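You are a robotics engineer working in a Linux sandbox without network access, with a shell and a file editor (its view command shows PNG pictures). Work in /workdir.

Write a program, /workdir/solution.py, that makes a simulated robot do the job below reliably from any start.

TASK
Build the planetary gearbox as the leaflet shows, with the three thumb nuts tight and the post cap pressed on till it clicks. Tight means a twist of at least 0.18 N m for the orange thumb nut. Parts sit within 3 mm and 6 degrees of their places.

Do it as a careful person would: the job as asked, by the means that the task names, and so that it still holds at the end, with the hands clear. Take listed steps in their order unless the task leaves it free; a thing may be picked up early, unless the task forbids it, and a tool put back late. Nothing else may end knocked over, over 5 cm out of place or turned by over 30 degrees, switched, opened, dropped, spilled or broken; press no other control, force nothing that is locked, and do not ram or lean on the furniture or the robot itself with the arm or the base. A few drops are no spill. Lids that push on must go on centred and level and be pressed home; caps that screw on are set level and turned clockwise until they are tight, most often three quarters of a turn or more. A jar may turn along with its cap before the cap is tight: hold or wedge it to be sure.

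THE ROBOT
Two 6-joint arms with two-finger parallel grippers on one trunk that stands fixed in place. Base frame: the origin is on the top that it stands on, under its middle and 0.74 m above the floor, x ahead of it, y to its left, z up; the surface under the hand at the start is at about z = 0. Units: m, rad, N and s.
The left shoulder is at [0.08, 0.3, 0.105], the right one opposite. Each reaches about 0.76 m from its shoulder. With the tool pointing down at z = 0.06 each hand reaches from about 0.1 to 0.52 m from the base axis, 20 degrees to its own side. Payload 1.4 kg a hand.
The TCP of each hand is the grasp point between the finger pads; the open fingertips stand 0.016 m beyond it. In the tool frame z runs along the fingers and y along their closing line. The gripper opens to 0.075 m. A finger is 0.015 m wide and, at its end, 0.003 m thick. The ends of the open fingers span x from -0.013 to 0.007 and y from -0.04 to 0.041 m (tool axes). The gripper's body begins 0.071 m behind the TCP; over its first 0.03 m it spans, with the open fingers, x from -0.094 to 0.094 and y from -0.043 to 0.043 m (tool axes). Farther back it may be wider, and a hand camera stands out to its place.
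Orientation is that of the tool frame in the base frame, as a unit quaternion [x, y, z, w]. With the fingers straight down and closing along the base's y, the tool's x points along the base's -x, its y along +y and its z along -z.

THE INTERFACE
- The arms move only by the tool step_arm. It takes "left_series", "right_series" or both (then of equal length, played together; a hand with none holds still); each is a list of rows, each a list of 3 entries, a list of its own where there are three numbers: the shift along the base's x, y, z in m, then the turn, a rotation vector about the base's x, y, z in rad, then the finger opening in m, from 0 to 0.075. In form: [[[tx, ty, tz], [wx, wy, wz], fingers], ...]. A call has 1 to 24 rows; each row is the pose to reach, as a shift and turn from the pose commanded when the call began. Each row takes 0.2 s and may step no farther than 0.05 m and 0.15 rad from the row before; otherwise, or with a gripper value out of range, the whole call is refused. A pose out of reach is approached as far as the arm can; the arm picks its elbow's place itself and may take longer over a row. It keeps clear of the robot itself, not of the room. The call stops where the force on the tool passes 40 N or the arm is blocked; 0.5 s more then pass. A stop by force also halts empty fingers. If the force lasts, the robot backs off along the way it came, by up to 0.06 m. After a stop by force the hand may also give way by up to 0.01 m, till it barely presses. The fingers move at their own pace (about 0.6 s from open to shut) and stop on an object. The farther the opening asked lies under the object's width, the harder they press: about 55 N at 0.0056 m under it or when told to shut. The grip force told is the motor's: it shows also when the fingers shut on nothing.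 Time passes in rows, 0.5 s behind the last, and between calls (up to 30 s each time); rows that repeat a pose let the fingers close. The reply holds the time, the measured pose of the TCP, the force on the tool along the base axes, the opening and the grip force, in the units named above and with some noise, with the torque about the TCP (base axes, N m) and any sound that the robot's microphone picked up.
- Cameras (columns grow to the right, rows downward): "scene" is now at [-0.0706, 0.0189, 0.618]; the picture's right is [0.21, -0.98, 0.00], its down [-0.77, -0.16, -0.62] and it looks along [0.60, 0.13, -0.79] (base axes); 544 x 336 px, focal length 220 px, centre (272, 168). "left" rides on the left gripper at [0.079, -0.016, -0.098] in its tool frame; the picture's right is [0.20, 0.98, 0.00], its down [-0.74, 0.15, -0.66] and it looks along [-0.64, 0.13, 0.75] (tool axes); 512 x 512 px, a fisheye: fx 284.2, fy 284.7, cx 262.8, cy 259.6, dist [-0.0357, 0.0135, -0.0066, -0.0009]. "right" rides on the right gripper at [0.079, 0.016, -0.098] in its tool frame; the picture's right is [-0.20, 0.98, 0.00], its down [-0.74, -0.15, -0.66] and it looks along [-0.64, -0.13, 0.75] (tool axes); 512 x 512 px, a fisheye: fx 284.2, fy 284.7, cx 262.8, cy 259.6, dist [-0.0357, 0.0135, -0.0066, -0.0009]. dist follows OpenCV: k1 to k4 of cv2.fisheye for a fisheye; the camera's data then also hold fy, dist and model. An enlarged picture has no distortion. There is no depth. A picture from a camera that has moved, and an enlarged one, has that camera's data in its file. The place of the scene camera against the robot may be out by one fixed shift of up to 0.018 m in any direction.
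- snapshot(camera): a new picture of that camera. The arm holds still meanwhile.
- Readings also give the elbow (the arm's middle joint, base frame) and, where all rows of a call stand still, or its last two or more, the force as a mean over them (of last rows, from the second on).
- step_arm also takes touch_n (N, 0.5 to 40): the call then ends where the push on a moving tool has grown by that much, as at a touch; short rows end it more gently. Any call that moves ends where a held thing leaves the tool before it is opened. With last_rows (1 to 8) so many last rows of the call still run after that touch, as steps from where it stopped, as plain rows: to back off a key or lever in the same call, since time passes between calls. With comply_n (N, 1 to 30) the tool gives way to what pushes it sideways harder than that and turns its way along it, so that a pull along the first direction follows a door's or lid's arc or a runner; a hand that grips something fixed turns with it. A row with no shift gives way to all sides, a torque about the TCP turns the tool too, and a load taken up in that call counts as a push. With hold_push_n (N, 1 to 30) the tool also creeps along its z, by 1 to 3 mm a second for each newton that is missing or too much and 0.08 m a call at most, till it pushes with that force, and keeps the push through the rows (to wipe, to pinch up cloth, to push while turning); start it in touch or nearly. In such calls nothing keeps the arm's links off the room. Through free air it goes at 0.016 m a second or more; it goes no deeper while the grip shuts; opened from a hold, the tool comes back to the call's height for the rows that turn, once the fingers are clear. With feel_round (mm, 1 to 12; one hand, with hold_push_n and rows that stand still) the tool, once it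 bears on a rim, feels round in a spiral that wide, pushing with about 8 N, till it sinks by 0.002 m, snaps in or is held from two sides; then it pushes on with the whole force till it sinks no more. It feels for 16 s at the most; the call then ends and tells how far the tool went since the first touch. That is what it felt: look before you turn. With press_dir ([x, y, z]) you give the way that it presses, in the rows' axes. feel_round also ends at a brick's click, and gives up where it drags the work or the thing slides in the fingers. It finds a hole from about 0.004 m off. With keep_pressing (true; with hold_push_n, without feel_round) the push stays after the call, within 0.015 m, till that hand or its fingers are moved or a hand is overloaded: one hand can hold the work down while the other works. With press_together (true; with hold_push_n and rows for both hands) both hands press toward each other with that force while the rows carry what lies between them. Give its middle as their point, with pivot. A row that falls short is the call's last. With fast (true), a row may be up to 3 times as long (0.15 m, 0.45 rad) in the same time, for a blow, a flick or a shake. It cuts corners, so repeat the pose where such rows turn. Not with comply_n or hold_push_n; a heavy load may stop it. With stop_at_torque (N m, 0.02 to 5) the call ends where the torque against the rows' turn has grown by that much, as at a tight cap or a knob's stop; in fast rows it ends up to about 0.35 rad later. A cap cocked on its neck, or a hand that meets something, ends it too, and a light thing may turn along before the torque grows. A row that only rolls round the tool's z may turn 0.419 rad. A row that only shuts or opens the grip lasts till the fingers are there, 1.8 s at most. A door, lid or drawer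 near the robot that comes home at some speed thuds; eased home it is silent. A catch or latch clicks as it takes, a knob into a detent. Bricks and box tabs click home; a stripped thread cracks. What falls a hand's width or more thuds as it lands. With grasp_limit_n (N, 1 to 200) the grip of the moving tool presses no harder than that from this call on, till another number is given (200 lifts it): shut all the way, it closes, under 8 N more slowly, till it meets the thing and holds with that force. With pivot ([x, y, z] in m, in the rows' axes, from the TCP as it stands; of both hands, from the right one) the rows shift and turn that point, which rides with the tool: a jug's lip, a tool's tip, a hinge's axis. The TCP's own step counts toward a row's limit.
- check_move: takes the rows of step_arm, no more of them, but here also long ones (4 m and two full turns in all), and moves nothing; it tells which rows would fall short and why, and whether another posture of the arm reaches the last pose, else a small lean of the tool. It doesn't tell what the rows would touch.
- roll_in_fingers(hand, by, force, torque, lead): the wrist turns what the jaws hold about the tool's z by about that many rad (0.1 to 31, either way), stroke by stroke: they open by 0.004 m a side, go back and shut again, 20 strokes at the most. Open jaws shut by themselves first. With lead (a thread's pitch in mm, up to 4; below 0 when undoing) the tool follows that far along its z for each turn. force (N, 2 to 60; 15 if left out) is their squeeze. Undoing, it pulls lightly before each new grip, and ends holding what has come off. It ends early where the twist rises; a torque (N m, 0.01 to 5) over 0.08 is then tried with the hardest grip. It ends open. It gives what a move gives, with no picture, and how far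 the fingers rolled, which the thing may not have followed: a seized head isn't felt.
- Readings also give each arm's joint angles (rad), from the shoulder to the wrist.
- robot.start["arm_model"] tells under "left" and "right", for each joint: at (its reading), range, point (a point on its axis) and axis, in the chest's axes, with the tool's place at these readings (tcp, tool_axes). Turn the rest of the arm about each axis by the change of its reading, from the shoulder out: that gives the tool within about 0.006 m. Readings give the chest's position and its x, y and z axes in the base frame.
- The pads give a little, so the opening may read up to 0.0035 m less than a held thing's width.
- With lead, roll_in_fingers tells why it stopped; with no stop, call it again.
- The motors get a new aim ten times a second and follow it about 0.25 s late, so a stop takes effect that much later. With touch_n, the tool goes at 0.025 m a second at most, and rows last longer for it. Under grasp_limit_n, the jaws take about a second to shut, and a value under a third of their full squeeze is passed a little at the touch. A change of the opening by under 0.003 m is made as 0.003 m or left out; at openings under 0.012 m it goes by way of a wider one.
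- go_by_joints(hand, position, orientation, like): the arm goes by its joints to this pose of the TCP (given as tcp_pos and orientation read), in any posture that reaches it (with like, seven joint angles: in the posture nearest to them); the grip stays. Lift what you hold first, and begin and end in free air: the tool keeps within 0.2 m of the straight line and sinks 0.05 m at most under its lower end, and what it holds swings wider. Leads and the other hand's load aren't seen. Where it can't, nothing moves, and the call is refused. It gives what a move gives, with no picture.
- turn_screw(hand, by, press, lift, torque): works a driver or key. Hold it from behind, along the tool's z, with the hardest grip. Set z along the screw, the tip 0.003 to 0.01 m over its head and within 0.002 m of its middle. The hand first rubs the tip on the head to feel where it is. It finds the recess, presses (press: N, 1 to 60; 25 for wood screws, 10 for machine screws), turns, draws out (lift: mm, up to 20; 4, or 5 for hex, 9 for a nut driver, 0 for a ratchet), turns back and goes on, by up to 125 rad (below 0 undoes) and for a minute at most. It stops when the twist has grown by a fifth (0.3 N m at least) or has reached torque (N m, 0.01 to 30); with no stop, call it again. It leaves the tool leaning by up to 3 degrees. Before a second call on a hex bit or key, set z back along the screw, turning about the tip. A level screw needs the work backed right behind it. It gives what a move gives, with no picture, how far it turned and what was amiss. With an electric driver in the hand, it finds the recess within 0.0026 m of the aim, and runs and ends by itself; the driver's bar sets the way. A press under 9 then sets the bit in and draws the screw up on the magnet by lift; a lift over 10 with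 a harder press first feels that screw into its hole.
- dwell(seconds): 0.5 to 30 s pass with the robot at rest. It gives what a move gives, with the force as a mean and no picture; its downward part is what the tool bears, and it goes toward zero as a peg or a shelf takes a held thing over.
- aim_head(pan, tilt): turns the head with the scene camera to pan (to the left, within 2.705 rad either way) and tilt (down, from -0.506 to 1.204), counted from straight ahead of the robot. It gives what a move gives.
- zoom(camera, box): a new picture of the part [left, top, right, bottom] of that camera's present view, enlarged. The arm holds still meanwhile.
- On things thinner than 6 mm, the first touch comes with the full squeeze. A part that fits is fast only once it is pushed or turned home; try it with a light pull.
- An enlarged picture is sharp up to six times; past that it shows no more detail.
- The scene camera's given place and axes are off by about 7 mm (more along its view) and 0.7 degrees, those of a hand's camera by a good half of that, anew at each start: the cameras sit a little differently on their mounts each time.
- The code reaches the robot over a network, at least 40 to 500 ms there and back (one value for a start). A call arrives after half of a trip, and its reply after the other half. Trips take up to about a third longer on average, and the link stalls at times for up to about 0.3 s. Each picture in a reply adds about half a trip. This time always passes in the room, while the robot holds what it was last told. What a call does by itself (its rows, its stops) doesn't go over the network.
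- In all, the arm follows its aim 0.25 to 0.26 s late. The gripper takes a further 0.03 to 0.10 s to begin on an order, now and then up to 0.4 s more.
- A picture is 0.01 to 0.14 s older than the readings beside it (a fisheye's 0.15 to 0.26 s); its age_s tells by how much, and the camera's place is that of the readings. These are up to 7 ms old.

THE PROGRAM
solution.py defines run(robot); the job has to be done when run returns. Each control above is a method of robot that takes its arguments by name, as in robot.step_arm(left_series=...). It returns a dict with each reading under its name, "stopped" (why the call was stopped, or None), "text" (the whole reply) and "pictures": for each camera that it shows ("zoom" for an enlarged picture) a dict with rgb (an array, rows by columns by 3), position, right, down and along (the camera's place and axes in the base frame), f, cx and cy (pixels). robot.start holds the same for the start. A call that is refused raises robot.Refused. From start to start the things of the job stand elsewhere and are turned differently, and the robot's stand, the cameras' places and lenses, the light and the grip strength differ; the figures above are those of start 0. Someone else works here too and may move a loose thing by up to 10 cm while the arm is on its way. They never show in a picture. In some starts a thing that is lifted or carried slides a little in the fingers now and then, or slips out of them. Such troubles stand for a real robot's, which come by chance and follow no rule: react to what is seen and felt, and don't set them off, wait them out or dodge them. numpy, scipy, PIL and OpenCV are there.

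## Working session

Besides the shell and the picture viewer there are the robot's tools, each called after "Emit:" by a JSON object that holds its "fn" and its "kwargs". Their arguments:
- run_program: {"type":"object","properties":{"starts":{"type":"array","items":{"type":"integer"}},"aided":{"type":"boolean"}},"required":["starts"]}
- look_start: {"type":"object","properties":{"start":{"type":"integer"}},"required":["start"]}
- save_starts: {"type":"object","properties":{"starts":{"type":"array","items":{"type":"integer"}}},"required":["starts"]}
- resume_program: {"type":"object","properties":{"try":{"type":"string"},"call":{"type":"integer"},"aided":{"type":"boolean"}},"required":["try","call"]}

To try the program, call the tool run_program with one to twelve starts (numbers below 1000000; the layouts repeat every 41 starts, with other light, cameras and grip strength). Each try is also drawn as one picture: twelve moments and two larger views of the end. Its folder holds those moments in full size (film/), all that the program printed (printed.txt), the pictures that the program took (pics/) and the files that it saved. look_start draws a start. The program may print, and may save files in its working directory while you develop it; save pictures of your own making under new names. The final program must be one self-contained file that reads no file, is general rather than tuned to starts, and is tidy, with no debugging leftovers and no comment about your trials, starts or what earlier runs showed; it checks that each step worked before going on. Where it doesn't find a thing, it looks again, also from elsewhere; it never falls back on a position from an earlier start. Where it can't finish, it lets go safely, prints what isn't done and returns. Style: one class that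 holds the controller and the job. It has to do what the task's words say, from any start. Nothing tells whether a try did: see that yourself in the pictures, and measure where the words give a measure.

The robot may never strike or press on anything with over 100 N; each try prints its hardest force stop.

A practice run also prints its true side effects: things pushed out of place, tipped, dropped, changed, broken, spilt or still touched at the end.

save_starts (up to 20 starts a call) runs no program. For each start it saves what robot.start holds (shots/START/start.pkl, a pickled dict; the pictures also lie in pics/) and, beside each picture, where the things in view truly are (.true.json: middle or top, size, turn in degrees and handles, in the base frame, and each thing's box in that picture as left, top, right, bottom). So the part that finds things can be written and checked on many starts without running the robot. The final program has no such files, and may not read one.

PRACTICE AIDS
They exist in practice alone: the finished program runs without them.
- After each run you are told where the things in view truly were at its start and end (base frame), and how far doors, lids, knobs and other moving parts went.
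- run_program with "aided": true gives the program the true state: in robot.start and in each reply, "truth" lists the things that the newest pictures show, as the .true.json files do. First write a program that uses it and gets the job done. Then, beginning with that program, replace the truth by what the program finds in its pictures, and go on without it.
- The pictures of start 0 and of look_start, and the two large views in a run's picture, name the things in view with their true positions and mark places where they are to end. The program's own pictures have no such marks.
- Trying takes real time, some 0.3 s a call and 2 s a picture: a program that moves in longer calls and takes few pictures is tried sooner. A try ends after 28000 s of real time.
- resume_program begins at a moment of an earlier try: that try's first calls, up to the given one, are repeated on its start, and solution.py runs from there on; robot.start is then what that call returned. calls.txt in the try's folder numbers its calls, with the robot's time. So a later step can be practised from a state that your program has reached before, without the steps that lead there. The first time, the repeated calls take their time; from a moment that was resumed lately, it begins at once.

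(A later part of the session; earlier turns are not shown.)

```bash
cd /workdir && ls src dev && wc -l src/*.py && head -c 9000 runs/045_start36/printed.txt
```

```text
dev:
__pycache__
an1.py
best.py
bias.py
bias2.py
bias3.py
bias4.py
bias5.py
build.py
cal1.py
cal2.py
cal3.py
cases.py
check.py
colstat.py
drops.py
ed.py
findtest.py
fitbase.py
fitkin.py
fits.py
fitshape.py
grid.py
gripview.py
guard.py
guard2.py
harness.py
heldfit.py
heldz.py
kin.py
labview.py
lag.py
leaf.py
lg.py
lib.py
mkset.py
mkviews.py
mkviews7.py
mont.py
nuts.py
offline.py
post.py
rec.py
seq.py
shapes.py
show.sh
stub_full.py
tints.py
top.py
topple.py
tr.py
views.py

src:
a_math.py
b_shape.py
c_parts.py
d_fit.py
e_arm.py
f_grid.py
g_room.py
h_find.py
i_kinds.py
p_class.py
q_travel.py
r_look.py
s_plan.py
t_move.py
u_fix.py
v_job.py
   125 src/a_math.py
   119 src/b_shape.py
    79 src/c_parts.py
   125 src/d_fit.py
    89 src/e_arm.py
   206 src/f_grid.py
    74 src/g_room.py
    90 src/h_find.py
   134 src/i_kinds.py
   177 src/p_class.py
   172 src/q_travel.py
   136 src/r_look.py
   124 src/s_plan.py
   265 src/t_move.py
    93 src/u_fix.py
   169 src/v_job.py
  2177 total
namespace(near=np.float64(0.153), far=np.float64(0.489), left=np.float64(0.3290000000000006), right=np.float64(-0.29099999999999937)) 0.06000000000000011 [ 0.1 -0.3  0.1] [('ring', '(437.5 347.7 -0.0 y34.9 t0.0)'), ('planet', '(325.3 216.7 0.0 y18.9 t0.0)'), ('carrier', '(113.6 117.2 0.0 y3.5 t0.0)'), ('planet', '(210.7 210.0 0.0 y27.6 t0.0)'), ('cap', '(478.3 5.6 -0.0 y-1.4 t0.0)'), ('cover', '(413.2 -181.3 -0.0 y12.7 t0.0)'), ('sun', '(175.9 -195.4 -0.0 y44.3 t0.0)'), ('nut', '(136.9 -352.0 -0.0 y-2.0 t0.0)'), ('bearing', '(249.4 -178.0 0.0 y-0.6 t0.0)'), ('nut', '(35.8 -114.3 -0.0 y8.0 t0.0)'), ('planet', '(449.9 194.0 -0.0 y15.9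 t0.0)'), ('crank', '(519.6 -232.2 -0.0 y-26.4 t0.0)'), ('nut', '(288.4 -250.0 -0.0 y11.3 t0.0)')]
read pose (152.3 -348.4 2.1 y-2.0 t0.5)
0.45 0 jr 0.27 room -0.5 own -17 .....xxxxxxxxxxxxxx eaches the last pose from here; it does with the tool turned by [0.332, 0.384, 0.157] rad about the base axes)
0.45 15 jr 0.22 room -0.5 own -18 .....xxxxxxxxxxxxxx m would meet the robot's body; short by 0.019 m and 0.0 rad; no clear posture reaches the last pose from here)
0.45 30 jr 0.15 room -0.5 own -20 .....xxxxxxxxxxxxxx m would meet the robot's body; short by 0.027 m and 0.0 rad; no clear posture reaches the last pose from here)
0.45 45 jr 0.08 room -0.5 own -19 .....xxxxxxxxxxxxxx eaches the last pose from here; it does with the tool turned by [0.332, 0.332, 0.227] rad about the base axes)
0.45 60 jr 0.01 room -0.5 own -15 .....xxxxxxxxxxxxxx eaches the last pose from here; it does with the tool turned by [0.227, 0.401, 0.244] rad about the base axes)
0.45 255 jr 0.04 room -0.5 own -19 .....xxxxxxxxxxxxxx aches the last pose from here; it does with the tool turned by [0.087, 0.454, -0.227] rad about the base axes)
0.45 270 jr 0.10 room 2.5 own -20 .....xxxxxxxxxxxxxx m would meet the robot's body; short by 0.026 m and 0.0 rad; no clear posture reaches the last pose from here)
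0.45 285 jr 0.17 room 3.5 own -17 .....xxxxxxxxxxxxxx m would meet the robot's body; short by 0.013 m and 0.0 rad; no clear posture reaches the last pose from here)
0.45 300 jr 0.24 room 3.7 own -22 ......xxxxxxxxxxxxx aches the last pose from here; it does with the tool turned by [0.122, 0.471, -0.175] rad about the base axes)
0.45 315 jr 0.29 room 4.5 own -44 ......xxxxxxxxxxxxx reaches the last pose from here; it does with the tool turned by [0.0, 0.506, -0.157] rad about the base axes)
0.45 345 jr 0.28 room 3.9 own -42 .....xxxxxxxxxxxxxx m would meet the robot's body; short by 0.073 m and 0.0 rad; no clear posture reaches the last pose from here)
0.3 0 jr 0.27 room -0.5 own -18 .....xxxxxxxxxxxxxx eaches the last pose from here; it does with the tool turned by [0.349, 0.384, 0.105] rad about the base axes)
0.3 15 jr 0.24 room -0.5 own -9 .....xxxxxxxxxxxxxx eaches the last pose from here; it does with the tool turned by [0.227, 0.454, 0.105] rad about the base axes)
0.3 30 jr 0.19 room -0.5 own -14 .....xxxxxxxxxxxxxx eaches the last pose from here; it does with the tool turned by [0.105, 0.506, 0.122] rad about the base axes)
0.3 45 jr 0.14 room -0.5 own -17 .....xxxxxxxxxxxxxx aches the last pose from here; it does with the tool turned by [-0.017, 0.506, 0.122] rad about the base axes)
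0.3 60 jr 0.08 room -0.5 own -16 .....xxxxxxxxxxxxxx aches the last pose from here; it does with the tool turned by [-0.157, 0.489, 0.122] rad about the base axes)
0.3 75 jr 0.03 room -0.5 own -21 .....xxxxxxxxxxxxxx eaches the last pose from here; it does with the tool turned by [0.122, 0.489, 0.175] rad about the base axes)
0.3 240 jr 0.05 room -0.5 own -17 .....xxxxxxxxxxxxxx aches the last pose from here; it does with the tool turned by [0.227, 0.436, -0.157] rad about the base axes)
0.3 255 jr 0.10 room -0.5 own -17 .....xxxxxxxxxxxxxx aches the last pose from here; it does with the tool turned by [0.105, 0.489, -0.157] rad about the base axes)
0.3 270 jr 0.16 room -0.5 own -13 .....xxxxxxxxxxxxxx m would meet the robot's body; short by 0.023 m and 0.0 rad; no clear posture reaches the last pose from here)
0.3 285 jr 0.21 room 3.7 own -7 .....xxxxxxxxxxxxxx aches the last pose from here; it does with the tool turned by [0.244, 0.454, -0.122] rad about the base axes)
0.3 300 jr 0.25 room 3.7 own -18 ......xxxxxxxxxxxxx aches the last pose from here; it does with the tool turned by [-0.279, 0.419, -0.14] rad about the base axes)
0.3 315 jr 0.28 room 3.9 own -33 ......xxxxxxxxxxxxx ches the last pose from here; it does with the tool turned by [-0.367, 0.349, -0.122] rad about the base axes)
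0.3 330 jr 0.29 room 3.9 own -38 .....xxxxxxxxxxxxxx m would meet the robot's body; short by 0.049 m and 0.0 rad; no clear posture reaches the last pose from here)
0.3 345 jr 0.29 room 1.5 own -36 .....xxxxxxxxxxxxxx rm would meet the robot's body; short by 0.05 m and 0.0 rad; no clear posture reaches the last pose from here)
0.15 0 jr 0.25 room -0.5 own -30 .....xxxxxxxxxxxxxx eaches the last pose from here; it does with the tool turned by [0.349, 0.384, 0.052] rad about the base axes)
0.15 15 jr 0.23 room -0.5 own -6 .....xxxxxxxxxxxxxx eaches the last pose from here; it does with the tool turned by [0.122, 0.227, 0.017] rad about the base axes)
0.15 30 jr 0.20 room -0.5 own -7 .....xxxxxxxxxxxxxx aches the last pose from here; it does with the tool turned by [-0.279, 0.436, 0.017] rad about the base axes)
0.15 45 jr 0.17 room -0.5 own -13 .....xxxxxxxxxxxxxx eaches the last pose from here; it does with the tool turned by [-0.017, 0.524, 0.07] rad about the base axes)
0.15 60 jr 0.13 room -0.5 own -16 .....xxxxxxxxxxxxxx eaches the last pose from here; it does with the tool turned by [-0.157, 0.489, 0.07] rad about the base axes)
0.15 75 jr 0.08 room 1.5 own -17 .....xxxxxxxxxxxxxx eaches the last pose from here; it does with the tool turned by [0.122, 0.506, 0.087] rad about the base axes)
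0.15 90 jr 0.04 room 3.5 own -32 .....xxxxxxxxxxxxxx would meet the robot's body; short by 0.029 m and 0.017 rad; no clear posture reaches the last pose from here)
0.15 210 jr 0.01 room -0.5 own -31 .....xxxxxxxxxxxxxx would meet the robot's body; short by 0.031 m and 0.017 rad; no clear posture reaches the last pose from here)
0.15 225 jr 0.06 room -0.5 own -17 .....xxxxxxxxxxxxxx aches the last pose from here; it does with the tool turned by [0.349, 0.384, -0.087] rad about the base axes)
0.15 240 jr 0.10 room -0.5 own -16 .....xxxxxxxxxxxxxx eaches the last pose from here; it does with the tool turned by [0.244, 0.454, -0.07] rad about the base axes)
0.15 255 jr 0.14 room -0.5 own -11 .....xxxxxxxxxxxxxx eaches the last pose from here; it does with the tool turned by [0.122, 0.506, -0.07] rad about the base axes)
0.15 270 jr 0.18 room -0.5 own -5 .....xxxxxxxxxxxxxx aches the last pose from here; it does with the tool turned by [-0.017, 0.524, -0.07] rad about the base axes)
0.15 285 jr 0.22 room -0.5 own 2 .....xxxxxxxxxxxxxx ches the last pose from here; it does with the tool turned by [-0.157, 0.489, -0.052] rad about the base axes)
0.15 300 jr 0.24 room 3.7 own -8 ......xxxxxxxxxxxxx aches the last pose from here; it does with the tool turned by [-0.14, 0.227, -0.035] rad about the base axes)
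0.15 315 jr 0.26 room 3.9 own -27 ......xxxxxxxxxxxxx ches the last pose from here; it does with the tool turned by [-0.384, 0.349, -0.052] rad about the base axes)
0 0 jr 0.22 room -0.5 own -34 .....xxxxxxxxxxxxxx  reaches the last pose from here; it does with the tool turned by [0.349, 0.384, 0.0] rad about the base axes)
0 15 jr 0.21 room -0.5 own -12 .....xxxxxxxxxxxxxx  reaches the last pose from here; it does with the tool turned by [0.122, 0.227, 0.0] rad about the base axes)
0 30 jr 0.20 room -0.5 own 2 .....xxxxxxxxxxxxxx eaches the last pose from here; it does with the tool turned by [-0.14, 0.227, 0.017] rad about the base axes)
0 45 jr 0.17 room -0.5 own -7 .....xxxxxxxxxxxxxx aches the last pose from here; it does with the tool turned by [-0.384, 0.349, 0.017] rad about the base axes)
0 60 jr 0.15 room -0.5 own -15 .....xxxxxxxxxxxxxx aches the last pose from here; it does with the tool turned by [-0.157, 0.506, 0.017] rad about the base axes)
0 75 jr 0.11 room 3.5 own -20 .....xxxxxxxxxxxxxx aches the last pose from here; it does with the tool turned by [-0.279, 0.436, 0.017] rad about the base axes)
0 90 jr 0.08 room 3.5 own -27 .....xxxxxxxxxxxxxx would meet the robot's body; short by 0.032 m and 0.017 rad; no clear posture reaches the last pose from here)
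0 105 jr 0.04 room 3.5 own -45 .....xxxxxxxxxxxxxx  would meet the robot's body; short by 0.04 m and 0.017 rad; no clear posture reaches the last pose from here)
0 210 jr 0.05 room -0.5 own -30 .....xxxxxxxxxxxxxx would meet the robot's body; short by 0.036 m and 0.017 rad; no clear posture reaches the last pose from here)
0 225 jr 0.09 room -0.5 own -19 .....xxxxxxxxxxxxxx  reaches the last pose from here; it does with the tool turned by [0.367, 0.384, 0.0] rad about the base axes)
0 240 jr 0.13 room -0.
```

```bash
cd /workdir && cut -c1-75 runs/045_start36/printed.txt | tail -n +52 | head -120; cat solution.py
```

```text
0 225 jr 0.09 room -0.5 own -19 .....xxxxxxxxxxxxxx  reaches the last pose 
0 240 jr 0.13 room -0.5 own -13 .....xxxxxxxxxxxxxx  reaches the last pose 
0 255 jr 0.16 room -0.5 own -6 .....xxxxxxxxxxxxxx eaches the last pose fro
0 270 jr 0.18 room -0.5 own 3 .....xxxxxxxxxxxxxx aches the last pose from 
0 285 jr 0.20 room -0.5 own 12 .....xxxxxxxxxxxxxx eaches the last pose fro
0 300 jr 0.22 room 1.5 own -4 ......xxxxxxxxxxxxx eaches the last pose from
0 315 jr 0.22 room 3.7 own -26 ......xxxxxxxxxxxxx re reaches the last pose
-0.15 0 jr 0.18 room -0.5 own -31 ......xxxxxxxxxxxxx aches the last pose f
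-0.15 15 jr 0.17 room -0.5 own -14 ......xxxxxxxxxxxxx aches the last pose 
-0.15 30 jr 0.17 room -0.5 own 5 .....xxxxxxxxxxxxxx eaches the last pose f
-0.15 45 jr 0.16 room -0.5 own -1 .....xxxxxxxxxxxxxx ches the last pose fr
-0.15 60 jr 0.14 room 0.5 own -12 .....xxxxxxxxxxxxxx ches the last pose fr
-0.15 75 jr 0.12 room 3.9 own -21 .....xxxxxxxxxxxxxx ches the last pose fr
-0.15 90 jr 0.09 room 3.5 own -27 .....xxxxxxxxxxxxxx would meet the robot'
-0.15 105 jr 0.05 room 3.5 own -45 .....xxxxxxxxxxxxxx would meet the robot
-0.15 195 jr 0.03 room 0.5 own -43 .....xxxxxxxxxxxxxx would meet the robot
-0.15 210 jr 0.07 room -0.5 own -26 .....xxxxxxxxxxxxxx would meet the robo
-0.15 225 jr 0.10 room -0.5 own -19 .....xxxxxxxxxxxxxx  would meet the rob
-0.15 240 jr 0.13 room -0.5 own -9 .....xxxxxxxxxxxxxx would meet the robot
-0.15 255 jr 0.15 room -0.5 own 0 .....xxxxxxxxxxxxxx eaches the last pose 
-0.15 270 jr 0.16 room -0.5 own 11 .....xxxxxxxxxxxxxx  reaches the last po
-0.15 285 jr 0.17 room -0.5 own 18 .....xxxxxxxxxxxxxx eaches the last pose
-0.15 300 jr 0.18 room -0.5 own 1 ......xxxxxxx.xxxxx eaches the last pose 
-0.15 315 jr 0.18 room 2.5 own -16 ......xxxxxxxxxxxxx aches the last pose 
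-0.15 330 jr 0.18 room -0.5 own -30 .....xxxxxxxxxxxxxx reaches the last po
-0.15 345 jr 0.18 room -0.5 own -37 .....xxxxxxxxxxxxxx eaches the last pos
-0.3 0 jr 0.13 room -0.5 own -24 ......xxxxxxxxxxxxx  reaches the last pose
-0.3 15 jr 0.13 room -0.5 own -14 ......xxxxxxxxxxxxx eaches the last pose 
-0.3 30 jr 0.14 room -0.5 own 2 .....xxxxxxxxxxxxxx would meet the robot's 
-0.3 45 jr 0.14 room -0.5 own 5 .....xxxxxxxxxxxxxx aches the last pose fro
-0.3 60 jr 0.13 room -0.5 own -8 .....xxxxxxxxxxxxxx aches the last pose fr
-0.3 75 jr 0.12 room 3.5 own -21 .....xxxxxxxxxxxxxx ches the last pose fro
-0.3 90 jr 0.09 room 3.5 own -31 .....xxxxxxxxxxxxxx ches the last pose fro
-0.3 105 jr 0.05 room 3.5 own -43 .....xxxxxxxxxxxxxx would meet the robot'
-0.3 195 jr 0.02 room -0.5 own -36 .....xxxxxxxxxxxxxx  would meet the robo
-0.3 210 jr 0.07 room -0.5 own -29 .....xxxxxxxxxxxxxx would meet the robot
-0.3 225 jr 0.10 room -0.5 own -18 .....xxxxxxxxxxxxxx would meet the robot
-0.3 240 jr 0.12 room -0.5 own -5 .....xxxxxxxxxxxxxx would meet the robot'
-0.3 255 jr 0.13 room -0.5 own 8 .....xxxxxxxxxxxxxx eaches the last pose f
-0.3 270 jr 0.14 room -0.5 own 14 .....xxxxxxxxxxxxxx  reaches the last pos
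-0.3 285 jr 0.14 room -0.5 own 20 ......xxxxxxxxxxxxx eaches the last pose 
-0.3 300 jr 0.13 room -0.5 own 10 ......x..xxx...xxx. m would meet the robo
-0.3 315 jr 0.13 room -0.5 own -1 ......xxxxxxx.xxxxx aches the last pose f
-0.3 330 jr 0.13 room -0.5 own -15 ......xxxxxxxxxxxxx reaches the last pos
-0.3 345 jr 0.13 room -0.5 own -25 ......xxxxxxxxxxxxx  reaches the last po
-0.45 0 jr 0.08 room -0.5 own -12 ......xxxxxxxxxxxxx aches the last pose f
-0.45 15 jr 0.09 room -0.5 own -8 ......x..xxx..xxxx. m would meet the robo
-0.45 30 jr 0.10 room -0.5 own 1 ................... 
-0.45 45 jr 0.11 room -0.5 own 12 .....xxxxxxxxxxxxxx would meet the robot'
-0.45 60 jr 0.12 room -0.5 own -4 .....xxxxxxxxxxxxxx aches the last pose f
-0.45 75 jr 0.11 room 2.5 own -19 .....xxxxxxxxxxxxxx aches the last pose f
-0.45 90 jr 0.09 room 3.5 own -33 .....xxxxxxxxxxxxxx aches the last pose f
-0.45 105 jr 0.04 room 3.5 own -43 .....xxxxxxxxxxxxxx would meet the robot
-0.45 210 jr 0.06 room -0.5 own -30 .....xxxxxxxxxxxxxx  would meet the rob
-0.45 225 jr 0.10 room -0.5 own -15 .....xxxxxxxxxxxxxx would meet the robo
-0.45 240 jr 0.11 room -0.5 own 0 .....xxxxxxxxxxxxxx would meet the robot'
-0.45 255 jr 0.11 room -0.5 own 6 .....xxxxxxxxxxxxxx eaches the last pose 
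-0.45 270 jr 0.11 room -0.5 own 13 .....xxxxxxxxxxxxxx  reaches the last po
-0.45 285 jr 0.10 room -0.5 own 19 ......xxxxxxxxxxxxx eaches the last pose
-0.45 300 jr 0.08 room -0.5 own 21 ................xx. m would meet the rob
-0.45 315 jr 0.08 room -0.5 own 9 ................x.. m would meet the robo
-0.45 330 jr 0.07 room -0.5 own -3 ......xxxxxxx.xxxxx aches the last pose 
-0.45 345 jr 0.07 room -0.5 own -10 ......xxxxxxxxxxxxx aches the last pose
-0.6 0 jr 0.03 room -0.5 own -6 ................... 
-0.6 15 jr 0.04 room -0.5 own -3 ................... 
-0.6 30 jr 0.06 room -0.5 own 3 ................... 
-0.6 45 jr 0.08 room -0.5 own 9 ......x............ m would meet the robot'
-0.6 60 jr 0.10 room -0.5 own 2 .....xxxxxxxxxxxxxx aches the last pose fro
-0.6 75 jr 0.10 room 2.5 own -15 .....xxxxxxxxxxxxxx ches the last pose fro
-0.6 90 jr 0.09 room 3.5 own -32 .....xxxxxxxxxxxxxx ches the last pose fro
-0.6 210 jr 0.07 room -0.5 own -28 .....xxxxxxxxxxxxxx  would meet the robo
-0.6 225 jr 0.10 room -0.5 own -19 .....xxxxxxxxxxxxxx would meet the robot
-0.6 240 jr 0.10 room -0.5 own -7 .....xxxxxxxxxxxxxx  would meet the robot
-0.6 255 jr 0.09 room -0.5 own 4 .....xxxxxxxxxxxxxx eaches the last pose f
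-0.6 270 jr 0.07 room -0.5 own 11 .....xxxxxxxxxxxxxx  reaches the last pos
-0.6 285 jr 0.05 room -0.5 own 19 .....xxxxxxxx.xxxx. would meet the robot'
-0.6 300 jr 0.04 room -0.5 own 23 ................x.. m would meet the robo
-0.6 315 jr 0.02 room -0.5 own 12 .....x.............  end (1 is at the sho
-0.6 330 jr 0.02 room -0.5 own 3 .....x.............  end (1 is at the shou
-0.6 345 jr 0.02 room -0.5 own -4 .....x.............  end (1 is at the sho
-0.78 30 jr 0.01 room -0.5 own -0 .....x............. s end (1 is at the sh
-0.78 45 jr 0.04 room -0.5 own 4 .....x.............  end (1 is at the shou
-0.78 60 jr 0.07 room -0.5 own 8 .....xxxxxxxxxxxxxx would meet the robot's
-0.78 75 jr 0.10 room 2.5 own -11 .....xxxxxxxxxxxxxx eaches the last pose 
-0.78 90 jr 0.10 room -0.5 own -30 .....xxxxxxxxxxxxxx ches the last pose f
-0.78 195 jr 0.04 room -0.5 own -44 .....xxxxxxxxxxxxxx  end (1 is at the s
-0.78 210 jr 0.09 room -0.5 own -32 .....xxxxxxxxxxxxxx would meet the robo
-0.78 225 jr 0.10 room -0.5 own -29 .....xxxxxxxxxxxxxx  would meet the rob
-0.78 240 jr 0.09 room -0.5 own -15 .....xxxxxxxxxxxxxx  end (1 is at the s
-0.78 255 jr 0.06 room -0.5 own 1 .....xxxxxxxxxxxxxx eaches the last pose 
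-0.78 270 jr 0.03 room -0.5 own 9 .....xxxxxxxxxxxxxx  reaches the last pos
-0.78 285 jr 0.00 room -0.5 own 17 .....xxxxxxxx..xxx.  end (1 is at the sh
exec(open('/workdir/dev/harness.py').read())
def run(robot):
    g=begin(robot)
    try:
        g.survey();g.prepare(g.arms['right']);g.checkpoint('probe')
        arm=g.arms['right'];print(g.mat,g.inset,arm.shape.foot,[(p.kind.name,fmt(p.pose)) for p in g.loose])
        nuts=[p for p in g.loose if p.kind.name=='nut'];part=min(nuts,key=lambda p:p.pose[1,3])
        print('read pose',fmt(inverse(arm.shape.stand)@part.pose))
        g.travel(arm,g.posture(arm,hand_pose((0.3,-0.3,0.17),0,0.15)))
        land=relief(g.bodies()+g.fixtures(),part.pose[:3,3],0.2,MM)
        for tilt in (0.45,0.3,0.15,0,-0.15,-0.3,-0.45,-0.6,-0.78):
            for yaw in AROUND:
                grip=make_grip((0,0),yaw,25.5,5.5,0,tilt);tool=part.pose@grip.tool;op=grip.width+PICK_SLACK
                P=[angles_for(arm.shape,raised(tool,h),0.0) for h in (0,PICK_LIFT)]
                if P[0] is None or P[1] is None: continue
                pts=apply(tool,hand_points(g.gripper,op));own=min(g.gaps(arm,a)[1] for a in P)
                if own<-0.045: continue
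                shifts=[np.r_[polar(play,way),-play/2,0,0,0] for play in (3*MM,7*MM) for way in AROUND[::4]]
                around=[angles_for(arm.shape,nudged(tool,s),-0.1) for s in shifts]
                outside=with_wrist_at(arm.shape,P[1],max(0.26,wrist_place(arm.shape,P[1])[0]),0.33)
                if outside is None or any(a is None for a in around): print(tilt,round(np.degrees(yaw)),'no outside');continue
                b=g.barred(arm,[*np.linspace(arm.aim,outside,6)[1:],P[1],P[0],*around],op)
                print(tilt,round(np.degrees(yaw)),'jr %.2f room %.1f own %.0f'%(min(joint_room(arm.shape,a) for a in P),1e3*room_in(land,pts),1e3*own),''.join('x' if v else '.' for v in b),g.robot.log[-1][2].get('right hand would fall short','')[-110:])
    finally: end(g)
```

```bash
cd /workdir && cat src/p_class.py src/q_travel.py
```

```text
# ---------------------------------------------------------------- the controller and the job

PICK_LIFT, NUT_LIFT, CLEAR_HEIGHT = 0.06, 0.025, 0.108
GUARD_ZONE = 0.05  # Nearer to its own body than this, the robot is asked before it is sent there.
AWKWARD, RELAY_STRAIN = 3.5, 2.0  # The strain from which a regrip is considered, and that of the regrip itself.
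LIGHT_PUSH, FIRM_PUSH = 9, 33
SEAT_TWIST, TIGHT_TWIST, WIND_PACE, MOST_PULL = 0.08, 0.28, 1.2, 4 * MM
IDLE_STEP = (0.0, 0.05)  # A step at a nut is its angle and the twist met; this one stands for a free thread.


def hurdle(arm):
    """What speaks against an arm: that it has yet to be measured, and that the work lies more to the left."""
    return 1.5 * (arm.tint is None) + 0.3 * (arm.side == 'right')


class Setback(Exception):
    """A move or a step did not go as planned."""


class Failure(Exception):
    """The job cannot go on."""


class GearboxBuilder:
    """Measures the arms and the parts, then puts the gearbox together in the leaflet's order."""

    def __init__(self, robot):
        self.robot = robot
        self.arms = {}
        for side in ('left', 'right'):
            nominal = arm_geometry(robot.start, side)
            angles = backward(nominal, read_pose(robot.start, side))
            self.arms[side] = SimpleNamespace(
                side=side, nominal=nominal, shape=corrected(nominal, np.zeros(len(ERROR_DOUBT))), angles=angles,
                aim=angles.copy(), goal=None, ways=np.zeros(6), opening=OPEN, width=OPEN, held=None, tint=None,
                blank=robot.start['pictures'][side])
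            self.arms[side].parked_balls = np.concatenate(arm_balls(self.arms[side].shape, PARKED))
        self.gripper, self.kinds = make_gripper(), make_kinds()
        self.plate = make_model([prism(boxed(-40, 40, -105, 105), 0, 12)], cell=2.0, spacing=5)
        self.flange = make_model([rod(60, 0, 30)], cell=2.0, spacing=5)
        self.other_kit = make_model([prism(boxed(-340, 0, -200, -80), 0, 36),
                                     prism(boxed(-340, 0, -400, -200), 0, 100)], cell=2.0, spacing=20)
        self.random = np.random.default_rng(1)
        self.mat = self.inset = self.base = self.grid_shift = self.lost_at = self.threaded = None
        self.loose, self.mounted, self.spoilt, self.strokes = [], [], [], []
        self.clicks = 0

    # ------------------------------------------------------------ moving an arm

    def ask(self, name, **arguments):
        """Call one of the robot's controls and take in its readings."""
        try:
            reply = getattr(self.robot, name)(**arguments)
        except self.robot.Refused as refusal:
            raise Setback('%s was refused: %s' % (name, refusal))
        self.clicks += bool(re.search('heard:.*(click|snap)', reply['text']))
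        for side, arm in self.arms.items():
            if side + '_tcp_pos' in reply:
                angles = backward(arm.nominal, read_pose(reply, side))
                arm.angles = arm.angles if angles is None else angles
                arm.width = reply[side + '_width']
        return reply

    def tool(self, arm):
        """The true pose of an arm's TCP."""
        return true_tool(arm.shape, arm.angles)

    def posture(self, arm, tool):
        """The joint readings that go with a true pose of the TCP."""
        angles = angles_for(arm.shape, tool, 0.0)
        if angles is None:
            raise Setback('a pose is out of reach')
        return angles

    def series(self, arm, aims, opening):
        """Commanded joint angles as rows, whose turns run on past a half turn."""
        begin = forward(arm.nominal, arm.aim)
        steps = np.array([difference(forward(arm.nominal, aim), begin) for aim in aims])
        for before, rotation in zip(steps[:, 3:], steps[1:, 3:]):
            if np.linalg.norm(rotation - before) > np.pi:
                rotation -= FULL * unit(rotation)
        return {arm.side + '_series': [[step[:3], step[3:], float(opening)] for step in steps.tolist()]}

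    def command(self, arm, aims):
        """Play a series of commanded joint angles. Returns the last reply."""
        for first in range(0, len(aims), 24):
            reply = self.ask('step_arm', **self.series(arm, aims[first:first + 24], arm.opening))
            arm.aim = aims[first:first + 24][-1]
            halted = reply['stopped'] or ('as far as the arm can' in reply['text'] and 'a pose was out of reach')
            if halted:
                arm.aim, arm.goal = arm.angles.copy(), self.tool(arm)
            if arm.held is not None and (arm.width < 0.004 or 'left the tool' in str(halted)):
                name, self.lost_at, arm.held = arm.held.kind.name, apply(self.tool(arm), arm.held.in_hand[:3, 3]), None
                raise Setback('the %s slipped out of the fingers' % name)
            if halted:
                raise Setback('%s arm: %s' % (arm.side, halted))
        return reply

    def follow(self, arm, path):
        """Run the joints through a series of readings, leading each by its friction."""
        lead, anchor, aims = arm.aim - arm.angles, arm.angles, []
        for angles, onward in zip(path, [*path[1:], path[-1]]):
            way = np.sign(onward - anchor) * (np.abs(onward - anchor) > 0.0004)
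            lead = np.where(way == 0, lead, way * np.clip(way * lead, JOINT_PLAY, 1.5 * JOINT_PLAY))
            anchor = np.where(way == 0, anchor, onward)
            aims.append(angles + lead)
        arm.goal, arm.ways = true_tool(arm.shape, path[-1]), np.sign(lead)
        return self.command(arm, aims)

    def paced(self, arm, posture_at, pace=1.0):
        """Readings along a path, a function of 0 to 1, spaced as rows that start and end gently."""
        shares = np.linspace(0, 1, 41)
        tools = [forward(arm.nominal, posture_at(share)) for share in shares]
        steps = np.array([difference(*pair) for pair in zip(tools[1:], tools)])
        lengths = np.maximum(np.linalg.norm(steps[:, :3], axis=1) / 0.04, np.linalg.norm(steps[:, 3:], axis=1) / 0.115)
        covered = np.r_[0, np.cumsum(lengths / pace + 1e-6)]
        count = int(np.ceil(covered[-1])) + 2
        speeds = np.minimum(np.minimum(np.arange(count) + 1, count - np.arange(count)), 3.0)
        marks = np.r_[0, np.cumsum(speeds)] / speeds.sum() * covered[-1]
        return [posture_at(share) for share in np.interp(marks, covered, shares)]

    def swing(self, arm, *corners):
        """Move the joints evenly from posture to posture, in free air."""
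        self.follow(arm, self.paced(arm, along_path([arm.angles, *corners])))
        self.allow_for_sag(arm)

    def allow_for_sag(self, arm):
        """In free air, a lag beyond friction is the arm's sag; later commands carry it along."""
        arm.aim = arm.angles + np.clip(arm.aim - arm.angles, -2.2 * JOINT_PLAY, 2.2 * JOINT_PLAY)

    def glide(self, arm, goal, pace=0.25):
        """Move the tool along a straight line."""
        begin = self.tool(arm)
        step = difference(goal, begin)
        return self.follow(arm, self.paced(arm, lambda share: self.posture(arm, nudged(begin, share * step)), pace))

    def creep(self, arm, goal, level=0.0, down=None):
        """One short step that also makes up for a share of the last step's level and vertical miss at the held part."""
        point = np.zeros(3) if arm.held is None else arm.held.in_hand[:3, 3]
        wide = arm.held is not None and arm.held.kind.wide
        joints, ways = [0, 1, 2, 5][:3 + wide], arm.ways.copy()
        miss = difference(arm.goal @ pose(point), self.tool(arm) @ pose(point))
        miss *= (level, level, level if down is None else down, 0, 0, level)
        miss = np.clip(miss, -MOST_MISS, MOST_MISS)
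        step = self.posture(arm, goal) - self.posture(arm, arm.goal)
        step[joints] += np.linalg.solve(jacobian(arm.shape, arm.angles, point)[np.ix_(joints, joints)], miss[joints])
        ways[joints] = np.where(np.abs(step) > 0.0006, np.sign(step), ways)[joints]
        begin = arm.aim + (ways - arm.ways) * 0.4 * JOINT_PLAY
        arm.goal, arm.ways = goal, ways
        count = max(2, int(np.abs(step).max() / 0.012) + 1)
        return self.command(arm, begin + np.outer(np.arange(1, count + 1) / count, step))

    def relax(self, arm):
        """Take all push and twist off the hand."""
        arm.goal = self.tool(arm)
        self.command(arm, [arm.angles])

    def set_fingers(self, arm, opening):
        if opening != arm.opening:
            arm.opening = opening
            self.command(arm, [arm.aim])

    def view(self, arm, centre=None, half=0.05):
        """A picture of a hand's camera; with a centre, enlarged to show that much on each side of it."""
        if centre is None:
            picture = self.ask('snapshot', camera=arm.side)['pictures'][arm.side]
        else:
            local = apply(inverse(self.tool(arm) @ arm.shape.camera), centre)
            picture = self.ask('zoom', camera=arm.side, box=zoom_box(arm.blank, local, half))['pictures']['zoom']
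        arm.angles = backward(arm.nominal, camera_pose(picture) @ inverse(arm.nominal.camera))
        return make_view(picture, self.tool(arm) @ arm.shape.camera)

    def rest(self):
        """Wait until the pictures show the arm standing still."""
        self.ask('dwell', seconds=0.5)

    # ------------------------------------------------------------ keeping clear

    def other_arm(self, arm):
        return self.arms['left' if arm.side == 'right' else 'right']

    def ready_arms(self):
        return [arm for arm in self.arms.values() if arm.tint is not None]

    def bodies(self, without=None):
        """Models and poses of the known things on the table."""
        parts = self.loose + ([] if self.base is None else [self.base, *self.mounted, self.threaded])
        return [(part.kind.model, part.pose) for part in parts if part is not None and part is not without]

    def beside_leaflet(self, x, y):
        """How far a place is within the free table on either side of the leaflet."""
        left = self.mat.left - self.inset
        aside = np.maximum(y - left, np.minimum(left - LEAFLET_WIDTH - y, y - self.mat.right))
        return np.minimum(aside - 0.015, self.mat.far + 0.17 - x)

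    def gaps(self, arm, angles, load=np.zeros((0, 4))):
        """About how far an arm in a posture is from the leaflet and the wall, and from the robot's own body."""
        upper, fore, hand = arm_balls(arm.shape, angles)
        hand = np.r_[hand, load]
        moving = np.r_[upper[-3:], fore, hand]
        x, y, z, radius = moving.T
        leaflet = np.maximum((self.mat.far + LEAFLET_LEAN * z - x) * 0.94 - 0.7 * radius,
                             self.beside_leaflet(x, y) - radius)
        wall = self.mat.left + 0.105 - y - radius
        pole = np.hypot(x, y) - radius - np.interp(z, (0.03, 0.12), (0.06, 0.02))
        own = min(pole.min(), ball_gap(hand, upper), ball_gap(moving, self.other_arm(arm).parked_balls))
        return min(leaflet.min(), wall.min()), own

    def barred(self, arm, postures, opening):
        """Which of a series of postures the robot would not go to, while the other arm parks."""
        other = self.other_arm(arm)
        parking = other.aim + np.outer(np.minimum(np.arange(1, len(postures) + 1) / 4, 1), PARKED - other.aim)
        reply = self.ask('check_move', **self.series(arm, postures, opening), **self.series(other, parking, OPEN))
        rows = re.findall(r'\d+', reply.get(arm.side + ' hand would fall short', '').split('(')[0])
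        return np.isin(np.arange(len(postures)) + 1, np.array(rows, int))

    def travel(self, arm, goal):
        """Go to a posture by a way that keeps clear of everything."""
        if goal is not PARKED:
            self.park(self.other_arm(arm))
        points, load = hand_points(self.gripper, arm.width)[::3], np.zeros((0, 3))
        if arm.held is not None:
            load = thinned(apply(arm.held.in_hand, arm.held.kind.model.skin), 6 * MM)
            points, load = np.r_[points, load], thinned(load, 25 * MM)
        land = relief(self.bodies() + self.fixtures(), (0.25, 0.15), 0.7, 4 * MM)

        def gaps(angles):
            tool = true_tool(arm.shape, angles)
            lowered = apply(tool, points) - 0.012 * UP
            balls = np.c_[apply(tool, load), np.full(len(load), 0.01)]
            return np.array([room_in(land, lowered), lowered[:, 2].min() + 0.01, *self.gaps(arm, angles, balls)])

        needed = np.minimum(np.minimum(gaps(arm.angles), gaps(goal)) - 0.002, 0.02)
        best = (-0.02, None)
        for way in self.ways(arm, goal):
            postures = list(map(along_path([arm.angles, *way, goal]), np.linspace(0.02, 0.98, 40)))
            least = np.min([gaps(angles) for angles in postures], 0)
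            margin = np.min(least - needed)
            if margin > best[0] and not (least[3] < GUARD_ZONE and self.barred(arm, postures[1::2], arm.opening).any()):
                best = (margin, way)
            if best[0] >= 0:
                break
        if best[1] is None:
            raise Setback('there is no free way for the %s arm' % arm.side)
        self.swing(arm, *best[1], goal)

    def parked(self, arm):
        return np.abs(arm.angles - PARKED).max() < 0.1

    def park(self, arm):
        if not self.parked(arm):
            self.travel(arm, PARKED)

    def ways(self, arm, goal):
        """Lists of postures to go through, the shorter detours first."""
        yield []
        ends = [arm.angles, goal]
        wrists = [wrist_place(arm.shape, angles) for angles in ends]
        for height, nearest, farthest in ((0.3, 0, 1), (0.33, 0.2, 0.33), (0.38, 0.2, 0.26), (0.42, 0.12, 0.16)):
            lifted = [with_wrist_at(arm.shape, angles, np.clip(out, nearest, farthest), np.clip(z, height, 0.42))
                      for angles, (out, z) in zip(ends, wrists)]
            if all(angles is not None for angles in lifted):
                yield from (lifted[:1], lifted[1:], [(lifted[0] + lifted[1]) / 2], lifted)

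    def fixtures(self):
        """The plates under the arms and the pole, and the room that the other kit takes, as bodies."""
        plates = [(self.plate, upright(*arm.shape.foot[:2])) for arm in self.arms.values()]
        return plates + [(self.flange, np.eye(4)), (self.other_kit, upright(self.mat.far, self.mat.right))]

    # ------------------------------------------------------------ measuring the mat and the arms

    def find_mat(self):
        """Fold the arms away, turn the head to the mat and take its edges, on the safe side."""
        for arm in self.arms.values():
            out, height = wrist_place(arm.shape, arm.angles)
            lifted = with_wrist_at(arm.shape, arm.angles, out - 0.08, height + 0.04)
            self.swing(arm, *([] if lifted is None else [lifted]), np.r_[arm.angles[0], -0.6, 1.6, 1.2, 0, 0], PARKED)
        for pan, tilt in ((0.4, 1.05), (0.1, 0.95), (0.7, 1.0)):
            self.ask('aim_head', pan=pan, tilt=tilt)
            picture = self.ask('snapshot', camera='scene')['pictures']['scene']
            view, tint = make_view(picture, camera_pose(picture)), mat_tint(picture, camera_pose(picture))
            self.mat = None if tint is None else mat_edges([view], tint)
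            if self.mat is not None:
                self.inset = leaflet_inset(view, self.mat)
                self.mat.far, self.mat.left = self.mat.far - 0.03, self.mat.left - 0.02
                return
        raise Setback('the cutting mat is not to be seen')

    def lookouts(self, arm, spots, farthest, count=1500):
        """Free postures high over the table, and for each which of the spots its camera shows well."""
        postures, shown = [], []
        for _ in range(count):
            heading, out = self.random.uniform(-1.9, 1.9), self.random.uniform(0.19, 0.47)
            position = np.r_[arm.shape.foot[:2] + polar(out, heading), self.random.uniform(0.155, 0.2)]
            tool = hand_pose(position, heading + self.random.uniform(-1.8, 1.8), self.random.uniform(-0.1, 0.5))
            tool = nudged(tool, np.r_[0, 0, 0, self.random.normal(0, 0.1, 3)])
            angles = angles_for(arm.shape, tool, 0.08)
            if angles is None or position[1] < self.mat.right - 0.03:
                continue
            seen = in_clear_view(apply(inverse(tool @ arm.shape.camera), spots), farthest)
            if seen.any() and min(self.gaps(arm, angles)) > 0.03:
                postures.append(angles)
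                shown.append(seen)
        return np.reshape(postures, (-1, 6)), np.reshape(shown, (-1, len(spots)))

    def measuring_postures(self, arm, count):
        """A tour of unlike postures from which the hand's camera sees the mat well."""
        spots = table_spots(self.mat.near + 0.03, self.mat.far, self.mat.right + 0.03, self.mat.left)
        postures, shown = self.lookouts(arm, spots, 0.4, 2000)
        postures, chosen = postures[shown.sum(1) >= 20], [USUAL_ANGLES]
        for _ in range(min(count, len(postures))):
            novelty = np.linalg.norm((postures[:, None] - chosen) * (1.5, 1, 1, 1, 1.5, 0.6), axis=2).min(1)
            chosen.append(postures[np.argmax(novelty)])
        tour, chosen = [arm.angles], chosen[1:]
        while chosen:
            tour.append(chosen.pop(np.argmin(np.linalg.norm((np.array(chosen) - tour[-1]) * JOINT_WEIGHT, axis=1))))
        return tour[1:]

    def calibrate(self, arm):
        """Learn from pictures of the grid how an arm and its camera truly stand."""
        span, errors, taken = (self.mat.right + 0.03, self.mat.left + 0.07), np.zeros(len(ERROR_DOUBT)), []
        for _ in range(3):
            for angles in self.measuring_postures(arm, 12):
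                with suppress(Setback):
                    self.travel(arm, angles)
                    self.rest()
                    taken.append(SimpleNamespace(picture=self.view(arm).picture, angles=arm.angles, seen=None))
            for askew in (True, False):
                shape = corrected(arm.nominal, errors)
                for shot in [shot for shot in taken if shot.seen is None]:
                    shot.seen = camera_by_grid(shot.picture, true_tool(shape, shot.angles) @ shape.camera, span, askew)
                pairs = [(shot.angles, shot.seen) for shot in taken if shot.seen is not None]
                if pairs:
                    errors, miss = fit_errors(arm.nominal, pairs, errors)
            if len(pairs) >= 9 and miss < 1.2:
                break
        else:
            raise Setback('the %s arm could not be measured against the mat' % arm.side)
        if self.grid_shift is None:
            self.grid_shift = errors[12:14].copy()
        errors[12:14] = wrapped(errors[12:14] - self.grid_shift, GRID_PITCH * GRID_BOLD)
        arm.shape = corrected(arm.nominal, errors)
        views = [make_view(shot.picture, true_tool(arm.shape, shot.angles) @ arm.shape.camera) for shot in taken]
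        tints = [mat_tint(view.picture, view.frame) for view in views]
        arm.tint = np.median([tint for tint in tints if tint is not None], 0)
        if arm.side == 'left':
            self.mat = mat_edges(views, arm.tint) or self.mat
```

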